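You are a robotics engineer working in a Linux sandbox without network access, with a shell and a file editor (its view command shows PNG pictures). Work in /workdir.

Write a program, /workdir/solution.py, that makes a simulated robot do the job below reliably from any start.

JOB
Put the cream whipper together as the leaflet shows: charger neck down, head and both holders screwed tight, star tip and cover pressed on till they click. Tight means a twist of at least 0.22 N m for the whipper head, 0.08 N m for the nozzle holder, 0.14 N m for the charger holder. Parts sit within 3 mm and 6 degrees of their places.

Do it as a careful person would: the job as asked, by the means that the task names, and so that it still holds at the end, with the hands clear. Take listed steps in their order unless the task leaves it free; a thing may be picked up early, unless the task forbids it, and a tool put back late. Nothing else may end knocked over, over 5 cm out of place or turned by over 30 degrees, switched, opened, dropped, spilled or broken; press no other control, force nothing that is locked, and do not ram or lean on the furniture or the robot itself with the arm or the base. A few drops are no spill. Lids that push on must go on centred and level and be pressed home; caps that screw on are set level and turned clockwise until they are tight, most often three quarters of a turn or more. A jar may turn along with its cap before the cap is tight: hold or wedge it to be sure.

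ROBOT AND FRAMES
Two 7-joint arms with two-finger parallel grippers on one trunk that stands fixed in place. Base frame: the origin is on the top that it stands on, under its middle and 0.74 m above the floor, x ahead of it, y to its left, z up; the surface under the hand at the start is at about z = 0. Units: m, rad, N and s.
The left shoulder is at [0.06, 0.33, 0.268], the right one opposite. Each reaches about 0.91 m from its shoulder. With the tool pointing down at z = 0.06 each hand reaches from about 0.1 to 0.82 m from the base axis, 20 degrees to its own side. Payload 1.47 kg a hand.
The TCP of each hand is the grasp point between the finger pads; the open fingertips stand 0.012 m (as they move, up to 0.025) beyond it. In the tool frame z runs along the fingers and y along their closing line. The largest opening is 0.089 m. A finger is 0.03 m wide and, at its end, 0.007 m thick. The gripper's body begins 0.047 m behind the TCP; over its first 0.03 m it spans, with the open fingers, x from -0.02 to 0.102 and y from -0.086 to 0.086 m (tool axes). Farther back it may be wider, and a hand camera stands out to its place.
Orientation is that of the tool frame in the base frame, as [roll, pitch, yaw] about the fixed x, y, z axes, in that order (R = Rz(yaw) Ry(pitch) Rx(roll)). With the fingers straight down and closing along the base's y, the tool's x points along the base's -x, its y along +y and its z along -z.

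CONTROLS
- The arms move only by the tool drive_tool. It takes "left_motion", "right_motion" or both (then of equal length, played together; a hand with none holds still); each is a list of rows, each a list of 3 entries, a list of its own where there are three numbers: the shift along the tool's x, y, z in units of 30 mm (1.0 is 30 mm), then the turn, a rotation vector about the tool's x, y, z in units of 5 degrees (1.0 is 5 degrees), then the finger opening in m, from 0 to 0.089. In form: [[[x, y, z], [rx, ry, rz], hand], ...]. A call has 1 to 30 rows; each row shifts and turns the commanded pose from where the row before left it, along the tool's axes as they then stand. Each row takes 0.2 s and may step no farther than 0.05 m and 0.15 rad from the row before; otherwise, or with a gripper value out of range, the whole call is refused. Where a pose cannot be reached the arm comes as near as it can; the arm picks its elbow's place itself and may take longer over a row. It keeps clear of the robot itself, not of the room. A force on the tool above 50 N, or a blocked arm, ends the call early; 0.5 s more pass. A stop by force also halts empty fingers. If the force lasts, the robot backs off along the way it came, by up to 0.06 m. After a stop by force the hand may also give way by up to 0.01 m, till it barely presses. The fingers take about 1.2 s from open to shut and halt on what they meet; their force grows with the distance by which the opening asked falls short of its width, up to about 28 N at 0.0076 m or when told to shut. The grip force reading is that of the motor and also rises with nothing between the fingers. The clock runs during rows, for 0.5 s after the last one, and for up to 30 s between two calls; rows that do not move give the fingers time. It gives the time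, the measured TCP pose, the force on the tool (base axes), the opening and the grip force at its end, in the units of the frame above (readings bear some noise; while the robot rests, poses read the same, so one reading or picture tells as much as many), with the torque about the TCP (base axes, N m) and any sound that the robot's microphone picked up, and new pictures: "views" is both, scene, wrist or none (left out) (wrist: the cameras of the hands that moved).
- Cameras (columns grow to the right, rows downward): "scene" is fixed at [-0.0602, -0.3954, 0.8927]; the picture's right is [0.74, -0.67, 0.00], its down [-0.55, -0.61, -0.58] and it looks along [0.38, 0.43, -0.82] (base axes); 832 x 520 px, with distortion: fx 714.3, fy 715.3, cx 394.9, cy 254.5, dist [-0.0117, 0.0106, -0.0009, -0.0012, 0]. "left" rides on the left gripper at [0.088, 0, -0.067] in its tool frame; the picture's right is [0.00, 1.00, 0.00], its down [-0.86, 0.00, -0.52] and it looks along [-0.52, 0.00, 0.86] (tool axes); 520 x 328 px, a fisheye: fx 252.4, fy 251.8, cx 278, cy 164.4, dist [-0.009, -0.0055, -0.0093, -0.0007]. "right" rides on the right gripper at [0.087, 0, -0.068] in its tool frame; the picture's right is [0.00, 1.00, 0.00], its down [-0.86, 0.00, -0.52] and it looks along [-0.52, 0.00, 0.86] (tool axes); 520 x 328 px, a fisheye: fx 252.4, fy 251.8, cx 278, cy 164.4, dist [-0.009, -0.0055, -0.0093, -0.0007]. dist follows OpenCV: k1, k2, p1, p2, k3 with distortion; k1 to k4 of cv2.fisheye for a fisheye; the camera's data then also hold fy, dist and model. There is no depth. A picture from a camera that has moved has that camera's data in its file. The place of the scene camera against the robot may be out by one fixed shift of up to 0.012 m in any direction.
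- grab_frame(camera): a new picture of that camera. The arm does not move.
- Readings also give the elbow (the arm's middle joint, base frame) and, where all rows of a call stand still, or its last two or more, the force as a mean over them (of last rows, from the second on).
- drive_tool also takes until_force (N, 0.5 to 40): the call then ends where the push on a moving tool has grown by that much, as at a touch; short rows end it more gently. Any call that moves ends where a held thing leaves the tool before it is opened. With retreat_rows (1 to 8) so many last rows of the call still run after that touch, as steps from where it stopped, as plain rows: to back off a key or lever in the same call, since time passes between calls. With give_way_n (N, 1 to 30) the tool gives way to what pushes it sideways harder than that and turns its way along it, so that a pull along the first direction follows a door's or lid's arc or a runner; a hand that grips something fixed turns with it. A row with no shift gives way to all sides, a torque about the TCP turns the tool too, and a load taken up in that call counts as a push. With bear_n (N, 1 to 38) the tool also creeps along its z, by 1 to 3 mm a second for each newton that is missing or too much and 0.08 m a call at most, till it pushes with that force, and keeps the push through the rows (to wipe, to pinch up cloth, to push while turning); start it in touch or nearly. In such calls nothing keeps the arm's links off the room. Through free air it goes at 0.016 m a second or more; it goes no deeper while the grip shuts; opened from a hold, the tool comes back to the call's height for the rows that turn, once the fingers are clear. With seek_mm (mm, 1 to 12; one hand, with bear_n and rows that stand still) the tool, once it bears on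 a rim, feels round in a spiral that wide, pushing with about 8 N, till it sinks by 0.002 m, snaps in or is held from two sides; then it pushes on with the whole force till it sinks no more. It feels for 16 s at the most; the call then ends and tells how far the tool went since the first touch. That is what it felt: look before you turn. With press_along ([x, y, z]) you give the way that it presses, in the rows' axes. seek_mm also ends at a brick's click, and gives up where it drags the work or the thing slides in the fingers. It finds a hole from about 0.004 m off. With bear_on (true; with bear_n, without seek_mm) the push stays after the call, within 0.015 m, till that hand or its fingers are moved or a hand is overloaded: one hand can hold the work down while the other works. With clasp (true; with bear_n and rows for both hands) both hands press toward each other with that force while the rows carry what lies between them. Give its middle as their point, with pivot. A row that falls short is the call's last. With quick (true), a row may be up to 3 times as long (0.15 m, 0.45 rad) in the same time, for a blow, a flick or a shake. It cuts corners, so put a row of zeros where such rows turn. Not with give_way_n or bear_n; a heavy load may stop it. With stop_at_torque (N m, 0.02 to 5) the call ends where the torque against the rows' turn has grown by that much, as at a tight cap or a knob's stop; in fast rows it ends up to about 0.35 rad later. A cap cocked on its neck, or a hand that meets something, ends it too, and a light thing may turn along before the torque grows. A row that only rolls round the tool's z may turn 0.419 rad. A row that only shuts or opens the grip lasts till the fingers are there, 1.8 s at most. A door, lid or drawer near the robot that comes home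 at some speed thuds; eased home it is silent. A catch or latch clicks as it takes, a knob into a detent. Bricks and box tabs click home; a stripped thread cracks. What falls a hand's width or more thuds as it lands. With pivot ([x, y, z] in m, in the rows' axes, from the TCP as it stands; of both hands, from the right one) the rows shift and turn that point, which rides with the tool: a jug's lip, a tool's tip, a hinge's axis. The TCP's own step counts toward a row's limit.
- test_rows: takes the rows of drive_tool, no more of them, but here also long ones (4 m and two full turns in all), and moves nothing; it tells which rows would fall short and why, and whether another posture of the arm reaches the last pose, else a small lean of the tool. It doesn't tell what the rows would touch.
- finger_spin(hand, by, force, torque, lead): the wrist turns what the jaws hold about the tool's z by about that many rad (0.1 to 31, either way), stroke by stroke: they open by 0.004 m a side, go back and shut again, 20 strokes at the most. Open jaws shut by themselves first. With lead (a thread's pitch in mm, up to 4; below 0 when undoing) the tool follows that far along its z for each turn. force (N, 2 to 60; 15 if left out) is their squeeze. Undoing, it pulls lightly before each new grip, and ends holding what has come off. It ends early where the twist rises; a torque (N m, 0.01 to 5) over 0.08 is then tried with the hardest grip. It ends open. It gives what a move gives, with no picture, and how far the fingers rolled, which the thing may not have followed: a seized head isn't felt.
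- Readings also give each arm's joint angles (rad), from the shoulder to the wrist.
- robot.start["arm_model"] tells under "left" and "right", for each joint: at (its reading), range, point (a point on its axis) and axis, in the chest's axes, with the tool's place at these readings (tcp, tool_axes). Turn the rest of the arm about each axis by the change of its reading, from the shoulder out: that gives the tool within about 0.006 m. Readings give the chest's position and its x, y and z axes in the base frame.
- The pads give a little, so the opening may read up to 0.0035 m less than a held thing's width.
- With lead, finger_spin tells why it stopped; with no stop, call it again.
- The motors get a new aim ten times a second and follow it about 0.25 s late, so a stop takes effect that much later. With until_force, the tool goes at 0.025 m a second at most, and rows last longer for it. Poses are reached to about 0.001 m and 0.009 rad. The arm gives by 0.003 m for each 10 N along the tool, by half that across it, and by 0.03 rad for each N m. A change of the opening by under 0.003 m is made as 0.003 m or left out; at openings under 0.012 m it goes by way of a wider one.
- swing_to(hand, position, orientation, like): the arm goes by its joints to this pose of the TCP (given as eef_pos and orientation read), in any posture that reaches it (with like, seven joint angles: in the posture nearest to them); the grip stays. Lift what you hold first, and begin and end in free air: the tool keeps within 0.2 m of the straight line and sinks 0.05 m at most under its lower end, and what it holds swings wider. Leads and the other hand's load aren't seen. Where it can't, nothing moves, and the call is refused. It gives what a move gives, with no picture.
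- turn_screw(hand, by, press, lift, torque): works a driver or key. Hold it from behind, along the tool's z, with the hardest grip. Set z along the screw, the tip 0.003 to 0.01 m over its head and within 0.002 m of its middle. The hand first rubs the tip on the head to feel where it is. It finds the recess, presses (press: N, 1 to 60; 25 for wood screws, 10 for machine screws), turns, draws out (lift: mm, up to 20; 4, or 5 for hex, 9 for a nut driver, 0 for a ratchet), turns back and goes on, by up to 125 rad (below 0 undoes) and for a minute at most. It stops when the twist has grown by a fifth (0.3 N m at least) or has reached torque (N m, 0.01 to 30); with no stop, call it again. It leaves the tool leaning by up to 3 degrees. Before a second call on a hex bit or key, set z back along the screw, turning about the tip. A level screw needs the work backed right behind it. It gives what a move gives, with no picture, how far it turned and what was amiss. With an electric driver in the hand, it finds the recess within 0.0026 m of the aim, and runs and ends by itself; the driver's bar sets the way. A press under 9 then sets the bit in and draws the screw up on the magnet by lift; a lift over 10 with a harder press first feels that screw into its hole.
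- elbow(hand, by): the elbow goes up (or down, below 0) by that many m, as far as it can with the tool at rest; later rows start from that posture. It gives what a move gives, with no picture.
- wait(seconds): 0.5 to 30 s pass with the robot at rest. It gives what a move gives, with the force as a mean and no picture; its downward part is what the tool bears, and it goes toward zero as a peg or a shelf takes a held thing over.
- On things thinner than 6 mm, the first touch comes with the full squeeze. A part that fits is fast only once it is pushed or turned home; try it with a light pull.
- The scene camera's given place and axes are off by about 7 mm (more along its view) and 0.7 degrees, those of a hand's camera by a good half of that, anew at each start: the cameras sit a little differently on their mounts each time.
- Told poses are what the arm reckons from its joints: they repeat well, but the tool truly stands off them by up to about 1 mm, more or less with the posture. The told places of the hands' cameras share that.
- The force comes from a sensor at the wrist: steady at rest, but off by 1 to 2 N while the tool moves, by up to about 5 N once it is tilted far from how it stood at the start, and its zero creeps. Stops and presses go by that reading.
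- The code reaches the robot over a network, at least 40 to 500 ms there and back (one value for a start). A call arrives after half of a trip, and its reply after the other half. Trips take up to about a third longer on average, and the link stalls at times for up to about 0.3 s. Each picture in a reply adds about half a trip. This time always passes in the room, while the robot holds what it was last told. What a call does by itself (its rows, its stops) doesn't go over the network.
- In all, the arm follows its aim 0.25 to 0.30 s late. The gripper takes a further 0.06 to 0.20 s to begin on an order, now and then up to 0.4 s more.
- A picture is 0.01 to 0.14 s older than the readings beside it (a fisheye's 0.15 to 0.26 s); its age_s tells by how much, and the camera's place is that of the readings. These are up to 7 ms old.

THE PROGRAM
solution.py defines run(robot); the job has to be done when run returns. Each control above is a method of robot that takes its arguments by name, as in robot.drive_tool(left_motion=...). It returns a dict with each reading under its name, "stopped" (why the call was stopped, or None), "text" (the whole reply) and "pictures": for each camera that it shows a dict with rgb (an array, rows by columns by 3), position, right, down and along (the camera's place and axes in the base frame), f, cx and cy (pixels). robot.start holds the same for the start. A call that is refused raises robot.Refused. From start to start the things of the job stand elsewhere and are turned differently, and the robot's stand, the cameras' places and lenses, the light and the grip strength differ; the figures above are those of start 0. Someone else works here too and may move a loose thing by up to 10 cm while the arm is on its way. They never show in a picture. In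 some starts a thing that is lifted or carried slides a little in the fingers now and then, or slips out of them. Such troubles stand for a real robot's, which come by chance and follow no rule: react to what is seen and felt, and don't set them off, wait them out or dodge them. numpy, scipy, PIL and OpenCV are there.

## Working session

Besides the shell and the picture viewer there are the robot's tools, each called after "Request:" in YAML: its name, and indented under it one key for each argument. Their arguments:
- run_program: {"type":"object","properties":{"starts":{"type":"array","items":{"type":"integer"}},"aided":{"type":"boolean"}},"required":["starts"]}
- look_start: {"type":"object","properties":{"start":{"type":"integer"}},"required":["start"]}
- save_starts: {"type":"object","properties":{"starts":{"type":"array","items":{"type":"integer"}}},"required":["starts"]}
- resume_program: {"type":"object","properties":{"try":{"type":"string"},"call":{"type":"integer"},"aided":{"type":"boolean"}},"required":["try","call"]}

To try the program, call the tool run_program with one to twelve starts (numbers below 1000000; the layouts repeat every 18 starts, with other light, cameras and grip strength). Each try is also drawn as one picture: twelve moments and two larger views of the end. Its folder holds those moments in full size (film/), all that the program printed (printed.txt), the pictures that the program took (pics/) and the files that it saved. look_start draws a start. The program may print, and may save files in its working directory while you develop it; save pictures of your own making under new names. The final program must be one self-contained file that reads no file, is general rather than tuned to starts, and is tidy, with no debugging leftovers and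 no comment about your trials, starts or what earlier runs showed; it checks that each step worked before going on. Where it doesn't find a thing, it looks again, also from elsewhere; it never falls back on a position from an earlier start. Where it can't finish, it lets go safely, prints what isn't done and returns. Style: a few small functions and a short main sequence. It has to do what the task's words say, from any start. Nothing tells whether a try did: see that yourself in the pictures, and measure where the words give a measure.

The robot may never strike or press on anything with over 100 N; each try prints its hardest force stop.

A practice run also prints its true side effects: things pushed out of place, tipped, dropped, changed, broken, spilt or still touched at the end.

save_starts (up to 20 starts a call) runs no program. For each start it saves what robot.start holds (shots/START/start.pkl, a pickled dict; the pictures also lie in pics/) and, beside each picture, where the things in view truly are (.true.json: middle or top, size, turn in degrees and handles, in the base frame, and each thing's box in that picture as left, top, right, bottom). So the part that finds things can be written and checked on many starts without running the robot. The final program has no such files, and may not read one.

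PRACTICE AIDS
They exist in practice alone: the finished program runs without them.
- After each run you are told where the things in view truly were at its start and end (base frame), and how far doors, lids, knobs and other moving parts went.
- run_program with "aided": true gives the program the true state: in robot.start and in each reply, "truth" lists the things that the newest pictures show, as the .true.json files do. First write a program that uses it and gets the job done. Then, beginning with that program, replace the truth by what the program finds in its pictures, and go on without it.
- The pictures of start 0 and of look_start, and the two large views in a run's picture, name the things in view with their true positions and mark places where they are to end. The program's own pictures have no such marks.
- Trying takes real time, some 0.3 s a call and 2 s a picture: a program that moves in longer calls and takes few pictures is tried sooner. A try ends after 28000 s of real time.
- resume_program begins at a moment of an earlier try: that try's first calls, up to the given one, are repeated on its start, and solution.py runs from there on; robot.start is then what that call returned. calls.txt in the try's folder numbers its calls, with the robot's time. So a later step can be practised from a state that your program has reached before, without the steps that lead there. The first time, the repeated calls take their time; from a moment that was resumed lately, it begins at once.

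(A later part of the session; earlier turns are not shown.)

```bash
cd /workdir && sed -n 1,420p whip.py
```

```text
import collections
import contextlib
import copy
import functools
import itertools

import cv2
import numpy as np
from scipy import ndimage
from scipy.sparse import csgraph
from scipy.spatial.transform import Rotation

MM = 0.001
X, Y, Z = np.eye(3)
inv, norm, rad = np.linalg.inv, np.linalg.norm, np.radians
RNG = np.random.default_rng(0)


class Trouble(Exception):
    """A step did not go as planned."""


class Refusal(Trouble):
    """The robot would not take a call."""


# ---------------------------------------------------------------- geometry

def turn(vector):
    return Rotation.from_rotvec(vector).as_matrix()


def frame(origin=(0, 0, 0), axes=np.eye(3)):
    pose = np.tile(np.eye(4), np.broadcast_shapes(np.shape(origin)[:-1], np.shape(axes)[:-2]) + (1, 1))
    pose[..., :3, :3], pose[..., :3, 3] = axes, origin
    return pose


def unit(vector):
    return vector / np.maximum(norm(vector, axis=-1, keepdims=True), 1e-12)


def axes_from(z, x):
    """Axes with the given z, and with x as near to the given x as can be."""
    z = unit(np.asarray(z, float))
    y = unit(np.cross(z, x))
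    return np.array([np.cross(y, z), y, z]).T


def angles_of(pose):
    """Roll, pitch and yaw."""
    yaw = np.arctan2(pose[1, 0], pose[0, 0])
    rest = turn(-yaw * Z) @ pose[:3, :3]
    return [np.arctan2(-rest[1, 2], rest[1, 1]), np.arctan2(-rest[2, 0], rest[0, 0]), yaw]


def heading(angle):
    return np.stack([np.cos(angle), np.sin(angle), 0 * angle], -1)


def place(pose, points):
    return (pose[..., :3, :3] @ points.swapaxes(-1, -2) + pose[..., :3, 3:]).swapaxes(-1, -2)


def shifted(pose, by):
    return frame(pose[..., :3, 3] + by, pose[..., :3, :3])


def twisted(pose, twist, about=None):
    """The pose shifted by twist[:3] and turned by twist[3:] about a point."""
    about = pose[:3, 3] if about is None else about
    return frame(about + twist[:3], turn(twist[3:])) @ frame(-about) @ pose


def grid(*ranges):
    return np.stack(np.meshgrid(*ranges, indexing="ij"), -1)


def spread(a, b, step):
    """Evenly spaced points between a and b."""
    count = max(1, round(norm(b - a) / step))
    return a + (b - a) * (np.arange(count)[:, None] + 0.5) / count


class Lathe:
    """A turned solid. Its outline is (radius, height) in mm, counterclockwise."""
    CELL, MARGIN = 0.2 * MM, 4 * MM

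    def __init__(self, *outline):
        self.outline = np.array(outline, float) * MM
        self.sides = [(a, b) for a, b in zip(self.outline, np.roll(self.outline, -1, 0)) if a[0] + b[0] > 0]
        self.radius, self.height = self.outline.max(0)
        self.low = np.array([0, self.outline[:, 1].min() - self.MARGIN])
        cells = grid(*[np.arange(a, b + self.MARGIN, self.CELL) for a, b in zip(self.low, self.outline.max(0))])
        gap, inside = np.inf, False
        for a, b in self.sides:
            along = np.clip((cells - a) @ (b - a) / ((b - a) @ (b - a)), 0, 1)[..., None]
            gap = np.minimum(gap, norm(cells - a - along * (b - a), axis=-1))
            if a[1] != b[1]:
                wall = np.interp(cells[..., 1], *np.array(sorted([a[::-1].tolist(), b[::-1].tolist()])).T)
                inside ^= ((a[1] > cells[..., 1]) != (b[1] > cells[..., 1])) & (cells[..., 0] < wall)
        self.field = np.where(inside, -gap, gap)
        self.surface = np.vstack([self.ring(r, z, 4 * MM) for a, b in self.sides for r, z in spread(a, b, 4 * MM)])

    @staticmethod
    def ring(radius, height, step):
        count = int(np.clip(2 * np.pi * radius / step, 8, 48))
        return heading(np.arange(count) * 2 * np.pi / count) * radius + height * Z

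    def gap(self, points):
        cell = (np.stack([np.hypot(points[..., 0], points[..., 1]), points[..., 2]], -1) - self.low) / self.CELL
        near = np.clip(cell, 0, np.array(self.field.shape) - 1)
        index = (near + 0.5).astype(int)
        return self.field[index[..., 0], index[..., 1]] + norm(cell - near, axis=-1) * self.CELL

    def contour(self, eye, step=2 * MM):
        """Points and tangents of the rims and the outline as seen from eye."""
        normals = [unit(np.array([b[1] - a[1], a[0] - b[0]])) for a, b in self.sides]
        reach, bearing = np.hypot(*eye[:2]), np.arctan2(eye[1], eye[0])
        points, tangents = [], []
        for k, ((a, b), normal) in enumerate(zip(self.sides, normals)):
            level = normal @ (a - [0, eye[2]])
            if abs(level) < abs(normal[0]) * reach and normal @ [1, 0] > 0:
                for out in heading(bearing + np.array([1, -1]) * np.arccos(level / (normal[0] * reach))):
                    line = spread(a, b, step) @ [out, Z]
                    points.append(line)
                    tangents.append(np.tile(unit((b - a) @ [out, Z]), (len(line), 1)))
            before = normals[k - 1]
            if a[0] > 0 and before[0] * normal[1] > before[1] * normal[0]:
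                rim = self.ring(*a, step)
                sight = np.c_[rim[:, :2] @ eye[:2] / a[0] - a[0], np.full(len(rim), eye[2] - a[1])]
                faces = (sight @ before > 0).astype(int) + (sight @ normal > 0)
                rim = rim[(faces == 1) | (faces == 2) & (before @ normal < 0.5)]
                points.append(rim)
                tangents.append(unit(np.cross(Z, rim)))
        return np.vstack(points), np.vstack(tangents)


class Box:
    """A block between two corners, in mm."""

    def __init__(self, low, high):
        self.low, self.high = np.array(low) * MM, np.array(high) * MM

    @property
    def surface(self):
        step = max(self.high - self.low) / 9
        cells = grid(*[np.linspace(a, b, 2 + int((b - a) / step)) for a, b in zip(self.low, self.high)]).reshape(-1, 3)
        return cells[self.gap(cells) > -1e-6]

    def gap(self, points):
        out = np.maximum(self.low - points, points - self.high)
        return norm(np.maximum(out, 0), axis=-1) + np.minimum(out.max(-1), 0)

    def contour(self, eye, step=8 * MM):
        """Points and tangents of those edges of the top face that stand against the background."""
        corners = np.array([self.low, self.high])[[[0, 0, 1], [1, 0, 1], [1, 1, 1], [0, 1, 1]], range(3)]
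        points, tangents = [np.zeros((0, 3))], [np.zeros((0, 3))]
        for a, b in zip(corners, np.roll(corners, -1, 0)):
            if np.cross(b - a, Z) @ (eye - a) < 0 < eye[2] - a[2]:
                points.append(spread(a, b, step))
                tangents.append(np.tile(unit(b - a), (len(points[-1]), 1)))
        return np.vstack(points), np.vstack(tangents)


class Slab(Box):
    """A block whose whole outline shows."""

    def contour(self, eye, step=2 * MM):
        ends, facing = np.array([self.low, self.high]), np.array([eye < self.low, eye > self.high])
        edges = [[ends[np.roll([end, j, i], k), range(3)] for end in (0, 1)]
                 for k, i, j in itertools.product(range(3), (0, 1), (0, 1)) if facing[i, k - 1] != facing[j, k - 2]]
        lines = [spread(a, b, step)[1:-1] for a, b in edges]
        return np.vstack(lines), np.vstack([np.tile(unit(b - a), (len(line), 1)) for (a, b), line in zip(edges, lines)])


class Balls:
    """A chain of spheres."""

    def __init__(self, centres, radius):
        self.centres, self.radius = centres, radius
        self.surface = np.vstack([centres + radius * side for side in (X, Y, Z, -X, -Y, -Z)])

    def gap(self, points):
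        return norm(points[..., None, :] - self.centres, axis=-1).min(-1) - self.radius


class Thing:
    """Solids, each with its own frame, that move as one."""

    def __init__(self, name, solids, pose=np.eye(4)):
        self.name, self.solids, self.pose = name, solids, pose
        self.surface = np.vstack([place(at, solid.surface) for solid, at in solids])
        self.corners = [place(at, grid(*zip(solid.surface.min(0) - 2 * MM, solid.surface.max(0) + 2 * MM)).reshape(-1, 3))
                        for solid, at in solids]
        self.middle = (self.surface.min(0) + self.surface.max(0)) / 2
        self.size = norm(self.surface - self.middle, axis=1).max() + 3 * MM

    def at(self, pose):
        other = copy.copy(self)
        other.pose = pose
        return other

    @property
    def centre(self):
        return self.pose[:3, :3] @ self.middle + self.pose[:3, 3]

    @property
    def axis(self):
        return self.pose[:3, 2]

    def gap(self, points, within=0.03):
        """How far the points lie from the thing; far ones count as `within`."""
        flat = points.reshape(-1, 3).T
        gaps = np.full(flat.shape[1], float(within))
        for (solid, at), corners in zip(self.solids, self.corners):
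            box, near = place(self.pose, corners), np.ones(len(gaps), bool)
            for values, low, high in zip(flat, box.min(0) - within, box.max(0) + within):
                near &= (low < values) & (values < high)
            if near.any():
                gaps[near] = np.minimum(gaps[near], solid.gap(place(inv(self.pose @ at), flat.T[near])))
        return gaps.reshape(points.shape[:-1])

    def contour(self, eye):
        points, tangents = [], []
        for solid, at in self.solids:
            pose = self.pose @ at
            p, t = solid.contour((eye - pose[:3, 3]) @ pose[:3, :3])
            points.append(place(pose, p))
            tangents.append(t @ pose[:3, :3].T)
        return np.vstack(points), np.vstack(tangents)


# ---------------------------------------------------------------- the things of the job, in mm

HERE = np.eye(4)


def mm(x=0, y=0, z=0, axes=np.eye(3)):
    return frame(np.array([x, y, z]) * MM, axes)


def rod(a, b, radius):
    a, b = np.array(a, float), np.array(b, float)
    length = norm(b - a)
    return Lathe((0, 0), (radius, 0), (radius, length), (0, length)), mm(*a, axes_from(b - a, X))


def pipe(inner, outer, low, high):
    return Lathe((inner, low), (outer, low), (outer, high), (inner, high))


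def turned(name, *outline):
    return Thing(name, [(Lathe(*outline), HERE)])


NOZZLE_PORT, CHARGER_PORT = -17.6, 14.3
BOTTLE = turned("bottle", (0, 0), (29.3, 0), (29.3, 10), (26, 10), (26, 93.5), (21.2, 106), (21.2, 118), (18.2, 118),
                (18.2, 4), (0, 4))
SLEEVE = turned("sleeve", (27.3, 0), (29.5, 0), (29.5, 45), (27.3, 45))
TUBE = turned("measuring tube", (12.3, 0), (15, 0), (17, 4), (17, 35.4), (21.2, 35.4), (21.2, 37.4), (14.6, 37.4),
              (14.6, 49.4), (12.3, 49.4))
GASKET = turned("gasket", (16.3, 0), (21.4, 0), (21.4, 5), (16.3, 5))
HEAD = Thing("head", [(Lathe((23, 0), (28.7, 0), (28.7, 32.3), (0, 32.3), (0, 29), (23, 29)), HERE),
                      (Lathe((6.1, 32), (10.2, 32), (10.2, 47.4), (8, 47.4), (8, 55.4), (6.1, 55.4)), mm(NOZZLE_PORT)),
                      (pipe(10.1, 11.9, 32, 57.4), mm(CHARGER_PORT)),
                      rod((0, 21, 36.4), (0, 34.7, 35.3), 3), rod((0, 34.7, 35.3), (0, 46.3, 8.1), 3)])
PISTON = turned("piston", (0, 0), (4.5, 0), (4.5, 7.4), (4.2, 7.4), (4.2, 9.2), (4.5, 9.2), (4.5, 26.4), (4.2, 26.4), (4.2, 28.2),
                (4.8, 28.2), (4.8, 38), (0, 38))
NOZZLE_HOLDER = turned("nozzle holder", (9.5, 0), (11.2, 0), (11.2, 30), (5.6, 30), (5.6, 38), (0, 38), (0, 26), (9.5, 26))
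CHARGER = turned("charger", (0, 0), (3.6, 0), (3.6, 8), (8.8, 17.7), (8.8, 58.8), (7.7, 61.6), (4.1, 64.6), (0, 65))
CHARGER_HOLDER = turned("charger holder", (13.4, 0), (14.9, 0), (14.9, 66.2), (11.4, 70), (0, 70), (0, 66), (13.4, 64))
TIP = turned("star tip", (7, 0), (9.6, 0), (9.6, 12), (7.4, 12), (7, 23.7), (3.8, 36), (2.8, 36), (5.5, 23.7), (5.5, 12), (7, 12))
COVER = turned("cover", (9.2, 0), (10.2, 0), (10.2, 29), (0, 29), (0, 27.5), (9.2, 27.5))
SQUAT = ("sleeve", "measuring tube", "gasket", "head")
PARTS = {part.name: part for part in (BOTTLE, SLEEVE, TUBE, GASKET, HEAD, PISTON, NOZZLE_HOLDER, CHARGER, CHARGER_HOLDER, TIP, COVER)}

BOARD = (Box((-135, -100, 0), (135, 100, 9)), HERE)
LEFT_BOARD = Thing("left board", [BOARD, (Lathe((0, 9), (18.3, 9), (18.3, 19), (15, 19), (15, 23.5), (0, 23.5)), mm(55, 50))])
RIGHT_BOARD = Thing("right board", [BOARD, (pipe(10.3, 15.8, 9, 37.5), mm(0, 55)), (pipe(6.8, 11.2, 9, 24.5), mm(-78, 55))])
LEAFLET = Thing("leaflet", [(Box((0, -210, -4), (300, 210, 0)), mm(0, 0, 5.5, turn(-rad(60) * Y)))])
# The walls, the shelves, the next table and a height to stay under, as seen from the leaflet's foot.
WALLS = Thing("walls", [(Box(*corners), HERE) for corners in [
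    ((205, -900, 0), (400, 900, 1400)), ((-1200, 745, 0), (400, 1000, 1400)), ((60, 0, 550), (220, 700, 1400)),
    ((-80, 0, 660), (220, 700, 1400)), ((-1200, -1200, 0), (400, -770, 200)), ((-1200, -1200, 820), (400, 1000, 1400))]])
TABLE = Thing("table", [(Box((-900, -900, -100), (900, 900, 0)), HERE)])
UNSEEN = Thing("what may stand there", [(Box((100, -700, 0), (700, 700, 150)), HERE), (Box((530, -700, 0), (700, 700, 280)), HERE)])
TRUNK = Thing("trunk", [(Box((-100, -50, 0), (56, 50, 115)), HERE), (Box((-900, -25, 0), (25, 25, 900)), HERE),
                        (Box((-900, -60, 680), (25, 60, 900)), HERE),
                        *[(Balls(spread(0 * Z, 0.3 * Z, 0.02), 0.065), mm(60, side * 330, -10)) for side in (1, -1)]])


def fingertip(opening):
    """How far the fingertips stand beyond the TCP, in m."""
    return np.sqrt(0.055 ** 2 - (opening / 2 - 0.009) ** 2) - 0.030


@functools.cache
def gripper(opening):
    half, tip = opening / 2, fingertip(opening * MM) / MM
    finger = [(Slab((-15, half, tip - 40), (15, half + 7, tip)), HERE),
              (Box((-12, half + 7, tip - 40), (12, half + 13, tip - 10)), HERE),
              (Box((-8, -9, 0), (8, 6, 47)), mm(0, half + 9, tip - 41, axes_from([0, 1, -1.05], X))),
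              (Box((-13, -7, 0), (13, 7, 55)), mm(0, half + 8, tip - 41, axes_from([0, 12 - half, -tip - 30], X)))]
    body = [Box((-28, -53, -100), (28, 53, -45)), Box((-36, -50, -150), (36, 50, -100)),
            Box((-58, -18, -120), (-28, 18, -78)), Box((70, -14, -100), (108, 14, -68)), Box((36, -6, -125), (70, 6, -85))]
    mirror = frame(axes=turn(np.pi * Z))
    return Thing("hand", finger + [(box, mirror @ at) for box, at in finger] + [(box, HERE) for box in body])


# ---------------------------------------------------------------- pictures

def told_pose(picture):
    axes = np.array([picture[key] for key in ("right", "down", "along")]).T
    return frame(picture["position"], Rotation.from_matrix(axes).as_matrix())


class Camera:
    """A hand camera: its place on the tool as told, and by how much that turns out to be off."""

    def __init__(self, picture, tool):
        self.told, self.error, self.tint = inv(tool) @ told_pose(picture), HERE, np.zeros(3)

    @property
    def mount(self):
        return self.told @ self.error


class View:
    """One picture of a hand camera."""

    def __init__(self, picture, camera, hand, other_hand, offset=0):
        self.lens, self.camera, self.hand, self.other_hand = picture, camera, hand, other_hand
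        self.told, self.offset = told_pose(picture), np.zeros(3) + offset
        rgb = cv2.GaussianBlur(picture["rgb"].astype(np.float32), (0, 0), 0.7)
        tone = rgb @ np.float32([[0.5, 1.4, 0.6], [0.5, -1.4, 0.6], [0.3, 0, -1.2]])
        level = cv2.GaussianBlur(rgb.mean(2), (0, 0), 5)[..., None] + 20
        self.slopes = [cv2.Sobel(tone, -1, 1 - k, k, scale=1 / 8) / level for k in (0, 1)]
        self.hues = np.log(rgb + 6) @ np.float32([[1, 0, 1 / 3], [-1, -1, 1 / 3], [0, 1, 1 / 3]])

    @property
    def pose(self):
        return shifted(self.told @ self.camera.error, self.offset)

    @property
    def eye(self):
        return self.pose[:3, 3]

    def pixel(self, points):
        """Where the points show; far outside the picture if they are out of the lens's circle."""
        pose, lens = self.pose, self.lens
        local = (points - pose[:3, 3]) @ pose[:3, :3]
        aside = np.hypot(local[..., 0], local[..., 1])
        angle = np.arctan2(aside, local[..., 2])
        scale = angle * np.polyval([*lens["dist"][::-1], 1], angle ** 2) / np.maximum(aside, 1e-9)
        pixels = local[..., :2] * scale[..., None] * [lens["f"], lens["fy"]] + [lens["cx"], lens["cy"]]
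        return np.where(angle[..., None] < 1.03, pixels, -99)

    def clear(self):
        """The pixels that the camera's own hand does not cover."""
        mask = np.zeros(self.hues.shape[:2], np.uint8)
        for box, at in self.hand.solids[:8]:
            pixels = self.pixel(place(self.hand.pose @ at, box.surface))
            pixels = pixels[pixels[:, 0] > -99]
            if len(pixels) > 2:
                cv2.fillConvexPoly(mask, cv2.convexHull(pixels.round().astype(np.int32)), 1)
        mask[0] = mask[-16:] = mask[:, [0, -1]] = 1
        return cv2.distanceTransform(1 - mask, cv2.DIST_L2, 3)

    @staticmethod
    def sample(image, pixels):
        flat = pixels.reshape(-1, 2).astype(np.float32)
        rows = np.resize(flat, (len(flat) // 1024 + 1, 1024, 2))
        values = cv2.remap(image, rows, None, cv2.INTER_LINEAR).reshape(-1, *image.shape[2:])
        return values[:len(flat)].reshape(pixels.shape[:-1] + image.shape[2:])

    def shows(self, points, margin=3):
        return self.sample(self.clear, self.pixel(points)) > margin

    def likeness(self, colour):
        """For each pixel, from 0 to 1, how well it goes with the colour."""
        mean, leeway = np.float32(colour)
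        return np.exp(-0.5 * (((self.hues - np.float32(self.camera.tint) - mean) / leeway) ** 2).sum(2))

    def uncovered(self, things):
        """1 for the pixels that show none of the things, and 0 for the others."""
        mask = np.ones(self.hues.shape[:2], np.float32)
        for solid, at in [(solid, thing.pose @ at) for thing in things for solid, at in thing.solids]:
            pixels = self.pixel(place(at, solid.surface))
            pixels = pixels[pixels[:, 0] > -99]
            if len(pixels) > 2:
                cv2.fillConvexPoly(mask, cv2.convexHull(pixels.round().astype(np.int32)), 0)
        return mask

    def hidden(self, points, things):
        """Which of the points lie behind one of the things, or behind the other hand."""
        towards, hidden = unit(self.eye - points), np.zeros(len(points), bool)
        for thing in (*things, self.other_hand):
            along = ((thing.centre - points) * towards).sum(1)
            near = (norm(points + along[:, None] * towards - thing.centre, axis=1) < thing.size) & ~hidden
            if near.any():
                steps = np.linspace(0, 1, 40) ** 1.6
                first = np.maximum(along[near] - thing.size, 0.7 * MM)
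                last = np.clip(along[near] + thing.size, 0.7 * MM, norm(self.eye - points[near], axis=1) - 0.02)
                path = (first[:, None] + (last - first)[:, None] * steps)[..., None] * towards[near, None]
                hidden[near] = thing.gap(points[near, None] + path, 0).min(1) < -0.15 * MM
        return hidden


class Edges:
    """The edges that a view shows across a thing's expected contour, up to `reach` pixels from it."""

    def __init__(self, view, thing, others, reach, margin=3):
        self.view, self.thing = view, thing
        points, tangents = thing.contour(view.eye)
        keep = view.shows(points, margin)
        keep[keep] = ~view.hidden(points[keep], [thing, *others])
        self.points, tangents = points[keep], tangents[keep]
        self.pixels = view.pixel(self.points)
```

```bash
cd /workdir && sed -n 421,830p whip.py
```

```text
        rate = (view.pixel(self.points[:, None] + 1e-5 * np.eye(3)) - self.pixels[:, None]) / 1e-5
        along = unit(np.einsum("nk,nkp->np", tangents, rate))
        self.across = along @ [[0, 1], [-1, 0]]
        self.rate = np.einsum("nkp,np->nk", rate, self.across)
        steps = np.arange(-reach - 1, reach + 1.1, 0.5)
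        spots = (self.pixels[:, None, None] + steps[:, None, None] * self.across[:, None, None]
                 + np.array([[-1.2], [0], [1.2]]) * along[:, None, None])
        slope = np.stack([view.sample(image, spots).mean(2) for image in view.slopes], -1)
        strength = norm(np.einsum("nscp,np->nsc", slope, self.across), axis=-1)
        aslant = norm(np.einsum("nscp,np->nsc", slope, along), axis=-1)
        before, here, after = strength[:, :-2], strength[:, 1:-1], strength[:, 2:]
        peak = (here > before) & (here >= after)
        self.offsets = steps[1:-1] + peak * 0.25 * (after - before) / np.maximum(2 * here - before - after, 1e-9)
        clean = np.maximum(here - 1.5 * aslant[:, 1:-1], 0) ** 2
        self.weights = peak * clean / (clean + 0.035 ** 2)

    def nearest(self, expected, width):
        """For each point, where its edge lies and how far that can be trusted."""
        share = self.weights * np.exp(-0.5 * ((self.offsets - expected[:, None]) / width) ** 2)
        total = share.sum(1)
        return (share * self.offsets).sum(1) / np.maximum(total, 1e-9), total / (total + 0.3)

    def match(self):
        return (self.weights * np.exp(-0.5 * (self.offsets / 0.8) ** 2)).max(1, initial=0)


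FREE = np.array([0.01, 0.01, 0.01, 0.3, 0.3, 0.3])
LEVEL = np.array([0.01, 0.01, 0, 0, 0, 0.3])
NUDGE = np.array([0.003, 0.003, 0, 0, 0, 0.045])


def fit(views, loose, others=(), reaches=(6, 3, 2), mounts=0, drift=0, axes=np.eye(3)):
    """Move the things in `loose` (thing: how far it may shift and turn in `axes`) till their contours lie on the pictures' edges.

    With `mounts` the cameras may also move on their tools, and with `drift` each picture's place may shift by that much.
    Returns how well each thing matches, from 0 to 1.
    """
    things, cameras = list(loose), list(dict.fromkeys(view.camera for view in views))
    slack = np.concatenate([*loose.values(), np.tile(mounts * np.array([4 * MM] * 3 + [0.01] * 3), len(cameras)),
                            np.outer(np.zeros(len(views)) + drift, [1, 1, 1, 0, 0, 0]).ravel()])
    moved = np.zeros(len(slack))
    for reach in reaches:
        found = [Edges(view, thing, [other for other in (*things, *others) if other is not thing], reach, reach + 1)
                 for thing in things for view in views]
        blocks = []
        for edges in found:
            block = np.zeros((len(edges.points), len(slack) // 6, 6))
            pose, rate = edges.view.pose, edges.rate
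            block[:, things.index(edges.thing)] = np.c_[rate @ axes, np.cross(edges.points - edges.thing.centre, rate) @ axes]
            block[:, len(things) + cameras.index(edges.view.camera)] = -np.c_[
                rate @ pose[:3, :3], np.cross(edges.points - pose[:3, 3], rate) @ pose[:3, :3]]
            block[:, len(things) + len(cameras) + views.index(edges.view), :3] = -rate
            blocks.append(block.reshape(-1, len(slack))[:, slack > 0] * slack[slack > 0])
        rates, step = np.vstack(blocks), np.zeros((slack > 0).sum())
        for width in np.geomspace(reach * 0.6, max(0.6, reach * 0.2), 8):
            seen, trust = map(np.concatenate, zip(*[e.nearest(b @ step, width) for e, b in zip(found, blocks)]))
            weighed = rates.T * trust / (3 * width ** 2)
            step = np.linalg.solve(weighed @ rates + np.eye(len(step)), weighed @ seen - moved[slack > 0])
        change = np.zeros(len(slack))
        change[slack > 0] = step
        moved += change
        twists = iter((change * slack).reshape(-1, 6))
        for thing, twist in zip(things, twists):
            thing.pose = twisted(thing.pose, np.r_[axes @ twist[:3], axes @ twist[3:]], thing.centre)
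        for camera, twist in zip(cameras, twists):
            camera.error = camera.error @ frame(twist[:3], turn(twist[3:]))
        for view, twist in zip(views, twists):
            view.offset = view.offset + twist[:3]
    return [match(views, thing, [other for other in (*things, *others) if other is not thing]) for thing in things]


def matches(views, thing, others):
    return np.concatenate([Edges(view, thing, others, 2).match() for view in views])


def match(views, thing, others=()):
    values = matches(views, thing, others)
    return values.sum() / (len(values) + 10)


# ---------------------------------------------------------------- finding things

SPINS = frame(axes=turn(rad(np.arange(0, 360, 15))[:, None] * Z))
CELL = 4 * MM
FLOOR = grid(np.arange(0.02, 0.62, CELL), np.arange(-0.52, 0.58, CELL), [0])[:, :, 0]
LAYERS = np.arange(2.5, 60, 5) * MM

# Mean and leeway of redness, blueness and lightness, against the wood of the boards.
RED, BLUE = ((0.9, 0.03, -1), (0.3, 0.12, 1)), ((-0.4, 0.6, -0.6), (0.18, 0.2, 1))
BRASS, PINK = ((0.1, -0.65, -0.6), (0.1, 0.22, 1)), ((0.38, 0.22, -0.4), (0.13, 0.14, 1))
BLACK, WHITE = ((-0.06, 0.17, -1.1), (0.07, 0.1, 0.3)), ((-0.07, 0.17, 0), (0.05, 0.07, 0.4))
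STEEL = ((-0.07, 0.17, -0.4), (0.05, 0.07, 1))
COLOURS = {"sleeve": RED, "gasket": BLUE, "charger": PINK, "star tip": RED, "charger holder": BLACK, "bottle": STEEL,
           "piston": BRASS, "head": BRASS, "measuring tube": WHITE, "cover": WHITE, "nozzle holder": STEEL, "whipper": RED}
# Polished walls mirror the wood, so the bottle is sought by its mouth and the head by its ports.
MARKS = {"bottle": Thing("mouth", [rod((0, 0, 108), (0, 0, 118), 21)]), "head": Thing("ports", HEAD.solids[1:3]),
         "whipper": Thing("sleeve", [rod((0, 0, 12), (0, 0, 57), 29.5)]),
         "cover": Thing("bulk", [rod((0, 0, 0), (0, 0, 29), 10.2)]), "nozzle holder": Thing("bulk", [rod((0, 0, 0), (0, 0, 32), 11.2)])}


def find_pale(paleness, inner, outer):
    """Where on the floor's map a pale rectangle stands out best against a larger one around it; both are (x, y) corners in mm."""
    cells, best = grid(*[np.arange(-60, 61) * CELL] * 2, [0])[:, :, 0], (-np.inf, HERE)
    for axes in turn(rad(np.arange(-21, 22, 1.5))[:, None] * Z):
        inside, around = [Box((*low, -1), (*high, 1)).gap(cells @ axes) < 0 for low, high in (inner, outer)]
        around &= ~inside
        inside &= ndimage.binary_dilation(around, iterations=4)
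        score = cv2.filter2D(paleness, -1, inside / inside.sum() - around / around.sum())
        best = max(best, (score.max(), frame(FLOOR.reshape(-1, 3)[score.argmax()], axes)), key=lambda pair: pair[0])
    return best[1]


def find_furniture(views):
    """The two boards and the leaflet. Their edges also set the cameras right, and the boards' wood gives their tint."""
    floor = FLOOR + 7 * MM * Z
    maps = np.array([np.where(view.shows(floor), view.sample(view.hues, view.pixel(floor)) @ [-1, 1, 0], np.nan) for view in views])
    cameras = {view.camera: [other.camera is view.camera for other in views] for view in views}
    for own in cameras.values():
        maps[own] -= np.nanpercentile(maps[own], 25)
    paleness = np.ma.median(np.ma.masked_invalid(maps), 0).filled(0)
    leaflet = LEAFLET.at(find_pale(np.minimum(paleness, 0.5) * (paleness > 0.36), ((0, -210), (16, 210)), ((-16, -226), (16, 226))))
    paleness, poses = np.minimum(paleness, 0.28) * (place(inv(leaflet.pose), FLOOR)[..., 0] < 0), []
    for _ in range(2):
        poses.append(find_pale(paleness, ((-135, -100), (135, 100)), ((-151, -116), (151, 116))))
        paleness = paleness * (RIGHT_BOARD.at(poses[-1]).gap(FLOOR) > 0.01)
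    right, left = sorted(poses, key=lambda pose: pose[1, 3])
    loose = {LEFT_BOARD.at(left): LEVEL, RIGHT_BOARD.at(right): LEVEL, leaflet: FREE}
    if min(fit(views, loose, reaches=(14, 8, 4, 3, 2), mounts=1)) < 0.3:
        raise Trouble("the boards and the leaflet were not made out")
    wood = np.vstack([place(board.pose, grid(np.arange(-120, 121, 8), np.arange(-88, 89, 8), [9]).reshape(-1, 3) * MM)
                      for board in list(loose)[:2]])
    for camera, own in cameras.items():
        camera.tint = np.median(np.vstack([view.sample(view.hues, view.pixel(wood[view.shows(wood)]))
                                           for view in itertools.compress(views, own)]), 0)
    return list(loose)


class Scene:
    """What a search can count on: the boards, the leaflet, and the other things whose places are known."""

    def __init__(self, furniture, others):
        self.boards, self.leaflet, self.others = furniture[:2], furniture[2], list(others)
        ahead, aside, _ = place(inv(self.leaflet.pose), FLOOR).transpose(2, 0, 1)
        self.bare = np.float32(((ahead < 0) | (np.abs(aside) > 0.215) & (ahead < 0.19)) & (TRUNK.gap(FLOOR) > 0.01))

    def ground(self, points):
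        """The height of the table, board or peg under the points."""
        over = [np.any([board.gap(points * [1, 1, 0] + up * Z, MM) < 0 for board in self.boards], 0) for up in (5 * MM, 15 * MM)]
        return 9 * MM * over[0] + 10 * MM * over[1]


def settled(part, scene):
    """The part as it would stand or lie at rest, with its middle where it is."""
    if part.pose[2, 3] > 0.08:
        return part
    level = np.sign(part.axis[2]) * Z if abs(part.axis[2]) > 0.7 else unit(part.axis * [1, 1, 0])
    part = part.at(twisted(part.pose, np.r_[0, 0, 0, np.cross(part.axis, level)], part.centre))
    slopes = grid(*[np.tan(rad(np.arange(-24, 24.1, 1.5)))] * 2, [0]).reshape(-1, 3)
    for _ in range(2):
        points, middle = place(part.pose, part.surface[::len(part.surface) // 500 + 1]), place(part.pose, part.middle[None] * Z)[0]
        lifts = (scene.ground(points) - points[:, 2] - slopes @ (points - middle).T).max(1)
        best = (lifts + 0.5 * MM * norm(slopes, axis=1)).argmin()
        part = part.at(twisted(part.pose, np.r_[lifts[best] * Z, np.cross(slopes[best], Z)], middle))
    return part


def lies(part):
    """The ways a part can rest on the table with its middle over the origin: standing, on its head, or lying."""
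    yaws = rad(np.arange(0, 360, 15))
    ways = [(0, yaw) for yaw in yaws[:1 if len(part.solids) == 1 else None]]
    if part.name not in ("bottle", "whipper"):
        ways += [(np.pi / 2, yaw) for yaw in yaws] + [(np.pi, 0)] * (part.name not in ("sleeve", "gasket"))
    things = [part.at(frame(axes=turn(yaw * Z) @ turn(tilt * Y))) for tilt, yaw in ways]
    return [thing.at(shifted(thing.pose, -np.r_[thing.centre[:2], place(thing.pose, thing.surface)[:, 2].min()])) for thing in things]


def votes(views, colour, heights, scene):
    """For each height over the floor's map, the share of the pictures that show the colour there, with bare wood behind."""
    cells = FLOOR[:, :, None] + heights[..., None] * Z
    total, count = np.zeros((2, *heights.shape), np.float32)
    for view in views:
        near = view.shows(cells.mean(2), 0) & (norm(FLOOR - view.eye, axis=2) < 0.55)
        pixels, rays = view.pixel(cells[near]), cells[near] - view.eye
        behind = view.eye - rays * view.eye[2] / np.minimum(rays[..., 2:], -MM)
        counts = (view.sample((view.clear > 2) * view.uncovered([scene.leaflet, *scene.others]), pixels)
                  * view.sample(scene.bare, (behind - FLOOR[0, 0])[..., 1::-1] / CELL))
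        total[near] += counts * view.sample(view.likeness(colour), pixels)
        count[near] += counts
    return total / (count + 2)


def guesses(views, part, scene):
    """For each of the places that show most of the part's colour, the likeliest poses there."""
    mark, layers = MARKS.get(part.name, part), LAYERS + 0.08 * (part.name == "bottle")
    share = votes(views, COLOURS[part.name], np.minimum(scene.ground(FLOOR), 9 * MM)[..., None] + layers, scene) ** 1.5
    cells, scores, ways = grid(*[np.arange(-16, 17) * CELL] * 2, layers), [], lies(part)
    for way in ways:
        gaps = mark.at(way.pose).gap(cells)
        inside, around = gaps < 1.5 * MM, (5 * MM < gaps) & (gaps < 12 * MM)
        kernel = np.float32(inside / inside.sum() - around / around.sum())
        scores.append(sum(cv2.filter2D(share[..., k], -1, kernel[..., k]) for k in range(len(layers)) if kernel[..., k].any()))
    scores = np.array(scores) * scene.bare
    least, rising = 0.3 * scores.max(), np.array([way.axis[2] for way in ways])
    lying, standing = np.abs(rising) < 0.5, rising > 0.5
    while scores.max() > least:
        near = norm(FLOOR - FLOOR.reshape(-1, 3)[scores.max(0).argmax()], axis=2) < 0.6 * mark.size
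        best, spots = scores[:, near].max(1), FLOOR[near][scores[:, near].argmax(1)]
        ranks = np.argsort(-best)
        yield [part.at(shifted(ways[k].pose, spots[k])) for k in dict.fromkeys([*ranks[:2], *ranks[lying[ranks]][:4], *ranks[standing[ranks]][:1]])]
        scores[:, ndimage.binary_dilation(near, iterations=4)] = 0


def nearest_views(views, thing, count=6):
    views = [view for view in views if view.shows(thing.centre, 8)]
    return sorted(views, key=lambda view: norm(view.eye - thing.centre))[:count]


def hollowness(views, part, end):
    """How much the part's lower (0) or upper (1) end looks like an opening.

    An opening is dark and uneven. A closed end is even, and takes on the warm colour of the wood that lights it.
    """
    solid, marks = part.solids[0][0], []
    disc = place(part.pose, np.vstack([solid.ring(share * solid.radius, end * solid.height, MM) for share in (0.2, 0.45, 0.65)]))
    for view in views:
        if unit(view.eye - disc.mean(0)) @ part.axis * (2 * end - 1) > 0.15 and view.shows(disc).all():
            hues = view.sample(view.hues, view.pixel(disc)) - view.sample(view.hues, view.pixel(part.centre))
            marks.append(hues.mean(0) @ [-2, 2, -0.5] + 2 * hues[:, 2].std())
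    return np.mean(marks or 0.25)


def refined(views, part, scene):
    """How well the part matches the pictures once it is fitted to their edges, at rest if that goes with them, and the part so."""
    part = settled(part, scene)
    views, things = nearest_views(views, part), scene.boards + scene.others
    if not views:
        return 0, part
    free = fit(views, {part: FREE * [1, 1, 0.3, 0.4, 0.4, 1]}, things, reaches=(5, 3))[0] - 0.06, part
    part = settled(part, scene)
    resting = fit(views, {part: FREE * [0.3, 0.3, 0.05, 0.1, 0.1, 0.5]}, things, reaches=(2,))[0], part
    score, part = best_of([free, resting])
    if part.name in ("cover", "charger holder"):
        score += 0.2 * np.clip(hollowness(views, part, 0) - hollowness(views, part, 1), -0.3, 0.3)
    return score + 0.05 * (part.name == "piston") * part.axis[2], part


def best_of(results):
    return max(results, key=lambda result: result[0], default=(0, None))


def turned_round(part):
    """Poses that are easily taken for the part's: end for end, or with the head's ports elsewhere."""
    if part.name == "whipper":
        return [part.at(part.pose @ spin) for spin in SPINS[1:]]
    middle, half = part.middle[2] * Z, turn(np.pi * (Y if len(part.solids) == 1 else Z))
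    shifts = {"bottle": [], "sleeve": [], "gasket": [], "nozzle holder": [-8], "charger": [0, -8]}.get(part.name, [0])
    return [part.at(part.pose @ frame(middle + along * MM * Z, half) @ frame(-middle)) for along in shifts]


def best_fit(views, poses, scene):
    """The best match, and the part in that pose, starting from the poses, from beside them and from the best one turned round."""
    best = best_of([refined(views, part, scene) for part in poses])
    for part in (poses[0], best[1]):
        if best[0] < 0.55:
            best = best_of([best, *[refined(views, part.at(shifted(part.pose, 6 * MM * side)), scene) for side in (X, Y, -X, -Y)]])
    return best_of([best, *[refined(views, part, scene) for part in turned_round(best[1])]])


def search(views, part, scene):
    """The best match of the part anywhere in the pictures, and the part in that pose."""
    best = 0, None
    for poses in itertools.islice(guesses(views, part, scene), 4):
        if best[0] < 0.48:
            best = best_of([best, best_fit(views, poses, scene)])
    return best


# ---------------------------------------------------------------- the arms

OPEN = 0.089
DOWN = np.diag([-1.0, 1, -1])
REST = np.array([0.6, -0.2, 0, 2, 0, 1.4, 0])
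SEEDS = REST + [[0, 0, 0, 0, 0, 0, -2], [0] * 7, [0, 0, 0, 0, 0, 0, 2], [0, 0, 0.5, 0, 1, 0, 0], [0, 0, -0.5, 0, -1, 0, 0]]
STIFFNESS = np.array([0.7, 1, 1, 0.3, 1, 0.3, 0])
STRIDE = 1 / np.array([0.8, 0.6, 0.8, 0.6, 0.8, 0.8, 2])
LINK_RADIUS, WRIST_RADIUS = 0.05, 0.04
# The middle line of an arm, which swerves aside at its joints: a joint, and steps from it along the seven axes in mm.
SPINE = np.array([(1, 0, 65, 0, 0, 0, 0, 0), (1, 0, 65, 130, 0, 0, 0, 0), (1, 0, 0, 140, 0, 0, 0, 0), (3, 0, 0, 0, 0, 0, 0, 0),
                  (3, 0, 0, 0, -70, 0, 0, 0), (4, 0, 0, 0, -65, -250, 0, 0), (4, 0, 0, 0, 0, -250, 0, 0), (4, 0, 0, 0, 0, -140, 0, 0),
                  (4, 0, 0, 0, 0, -70, -48, 0), (4, 0, 0, 0, 0, 0, -48, 0), (4, 0, 0, 0, 0, 0, 0, 0), (6, 0, 0, 0, 0, 0, 0, -100),
                  (6, 0, 0, 0, 0, 0, 0, -10)])
PALM = np.vstack([grid(*np.linspace(box.low, box.high, 3).T).reshape(-1, 3) for box, _ in gripper(60).solids[8:12]])
CRUISE = 0.095
WRIST = 2.6


def clearance(points, things, within=0.03):
    """For each set of points, how near it comes to the things."""
    return np.min([thing.gap(points, within).min(-1) for thing in things], 0)


class Arm:
    """One arm with its gripper and camera.

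    `load` is what it holds, placed in the tool's frame, and `grasped` is the pose in that frame at which it was taken.
    `chances` is how many tries are left before the load is put down and taken anew. `barred` lists postures that have given trouble.
    """

    def __init__(self, cell, side):
        start = cell.robot.start
        model, chest = start["arm_model"][side], np.array(start["chest position"])
        self.cell, self.side, self.opening = cell, side, OPEN
        self.load, self.grasped, self.chances, self.barred = None, HERE, 0, []
        self.zero, self.limits = np.array(model["at"]), np.array(model["range"]).T
        self.points, self.axes = model["point"] + chest, unit(np.array(model["axis"]))
        self.tcp = frame(model["tcp"] + chest, Rotation.from_matrix(np.array(model["tool_axes"]).T).as_matrix())
        self.camera, self.outward = Camera(start["pictures"][side], self.pose), np.sign(self.points[0, 1])
        self.home = frame((0.22, self.outward * 0.52, 0.35), turn(self.outward * rad(90) * Z) @ DOWN)
        self.parked = self.body(self.reach(self.home[None], [TRUNK])[0][0])

    def reading(self, name):
        return np.array(self.cell.state[f"{self.side}_{name}"])

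    @property
    def pose(self):
        return frame(self.reading("eef_pos"), Rotation.from_euler("xyz", self.reading("orientation")).as_matrix())

    @property
    def posture(self):
        return self.reading("joint angles")

    @property
    def hand(self):
        return gripper(round(self.reading("opening") / MM)).at(self.pose)

    def roll(self, posture):
        """How far the wrist is turned clockwise, as seen from the arm."""
        return -self.outward * posture[..., 6]

    def body(self, posture):
        return Thing("arm", [(Balls(self.links(posture[None])[0], LINK_RADIUS), HERE)])

    def chain(self, postures):
        """The tool's poses, and the joints' places and axes."""
        poses, points, axes = np.tile(HERE, (len(postures), 1, 1)), [], []
        for angles, point, axis in zip((postures - self.zero).T, self.points, self.axes):
            points.append(place(poses, point[None])[:, 0])
            axes.append(poses[:, :3, :3] @ axis)
            poses = poses @ frame(point) @ frame(axes=turn(angles[:, None] * axis)) @ frame(-point)
        return poses @ self.tcp, np.stack(points, 1), np.stack(axes, 1)

    def links(self, postures):
        """Centres of spheres that fill the arm, from the shoulder to the wrist."""
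        _, joints, axes = self.chain(postures)
        bends = joints[:, SPINE[:, 0]] - self.outward * MM * SPINE[:, 1:] @ axes
        return ndimage.zoom(np.eye(len(SPINE)), (37 / len(SPINE), 1), order=1) @ bends

    def leeway(self, postures, things):
        """For each posture, how far the arm keeps from the things, and its wrist and hand from the upper arm and the trunk."""
        links, hand = self.links(postures), place(self.chain(postures)[0], PALM)
        own = [norm(links[:, :end:2, None] - points[:, None], axis=-1).min((1, 2), initial=1) - LINK_RADIUS - size
               for end, points, size in [(9, links[:, 24:], 0.03), (15, hand, 0.013)]]
        return np.min([*own, clearance(links[:, 8:27], things, 0.1) - LINK_RADIUS,
                       clearance(links[:, 27:], things, 0.1) - WRIST_RADIUS, clearance(hand, [TRUNK], 0.05)], 0)

    def solve(self, goals, postures, rest=REST, ease=25):
        """Postures that reach the goals, found from the given ones and eased toward rest, and whether they do."""
        for step in range(ease + 12):
            tools, points, axes = self.chain(postures)
            error = np.c_[goals[..., :3, 3] - tools[:, :3, 3],
                          0.3 * Rotation.from_matrix(goals[..., :3, :3] @ tools[:, :3, :3].swapaxes(1, 2)).as_rotvec()]
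            rates = np.concatenate([np.cross(axes, tools[:, None, :3, 3] - points), 0.3 * axes], 2)
            pull = (rest - postures) * STIFFNESS * 0.2 * (step < ease)
            left = error - np.einsum("nj,njk->nk", pull, rates)
            move = pull + (rates @ np.linalg.solve(rates.swapaxes(1, 2) @ rates + 1e-4 * np.eye(6), left[..., None]))[..., 0]
            move /= np.maximum(1, np.abs(move).max(1, keepdims=True) / 0.4)
            postures = np.clip(postures + move, self.limits[0] + 0.12, self.limits[1] - 0.12)
        return postures, norm(error, axis=1) < 0.3 * MM

    def from_barred(self, postures):
        return np.min([norm((postures - barred)[:, :6], axis=1) for barred in [*self.barred, np.inf]], 0)

    def strain(self, postures, reached, things):
        """How hard the postures are for the arm; infinitely so if they fall short or bring the links near to something."""
        near_limit = np.maximum(0.45 - np.minimum(postures - self.limits[0], self.limits[1] - postures), 0).sum(1)
        strain = norm((postures - REST) * STIFFNESS, axis=1) + 3 * near_limit + 5 * np.exp(-1.5 * self.from_barred(postures) ** 2)
        return np.where(reached & (self.leeway(postures, things) > 0.015), strain, np.inf)

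    def reach(self, goals, things, onward=None):
        """For each goal the easiest posture, from which the tool can also go straight on to the onward pose, and its strain."""
        def tried(rows, starts, rest):
            postures, reached = self.solve(goals[rows // len(SEEDS)], starts, rest)
            strain = self.strain(postures, reached, things)
            if onward is not None:
                strain = np.maximum(strain, self.strain(*self.solve(onward[rows // len(SEEDS)], postures, ease=0), things))
            return postures, reached, strain

        postures, reached, strain = tried(np.arange(len(goals) * len(SEEDS)), np.tile(SEEDS, (len(goals), 1)), REST)
        easy = postures.copy()
        for swivel in (1.6, -1.6):
            if len(rows := np.flatnonzero(reached & np.isinf(strain).reshape(-1, len(SEEDS)).all(1).repeat(len(SEEDS)))):
                postures[rows], _, strain[rows] = tried(rows, easy[rows], easy[rows] + [0, 0, swivel, 0, 0, 0, 0])
        best = strain.reshape(-1, len(SEEDS)).argmin(1) + np.arange(0, len(strain), len(SEEDS))
        return postures[best], strain[best]

    def descent(self, tools, lift, opening):
        """The strain of coming down by `lift` to these tool poses while the other arm is parked."""
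        above, hand = shifted(tools, lift * Z), gripper(round(opening)).surface[::2]
        room = np.min([clearance(place(poses, hand), [self.other.parked]) for poses in (above, tools)], 0)
        return np.where(room > 0.025, self.reach(above, [*self.cell.room, *self.cell.things, self.other.parked], tools)[1], np.inf)
```

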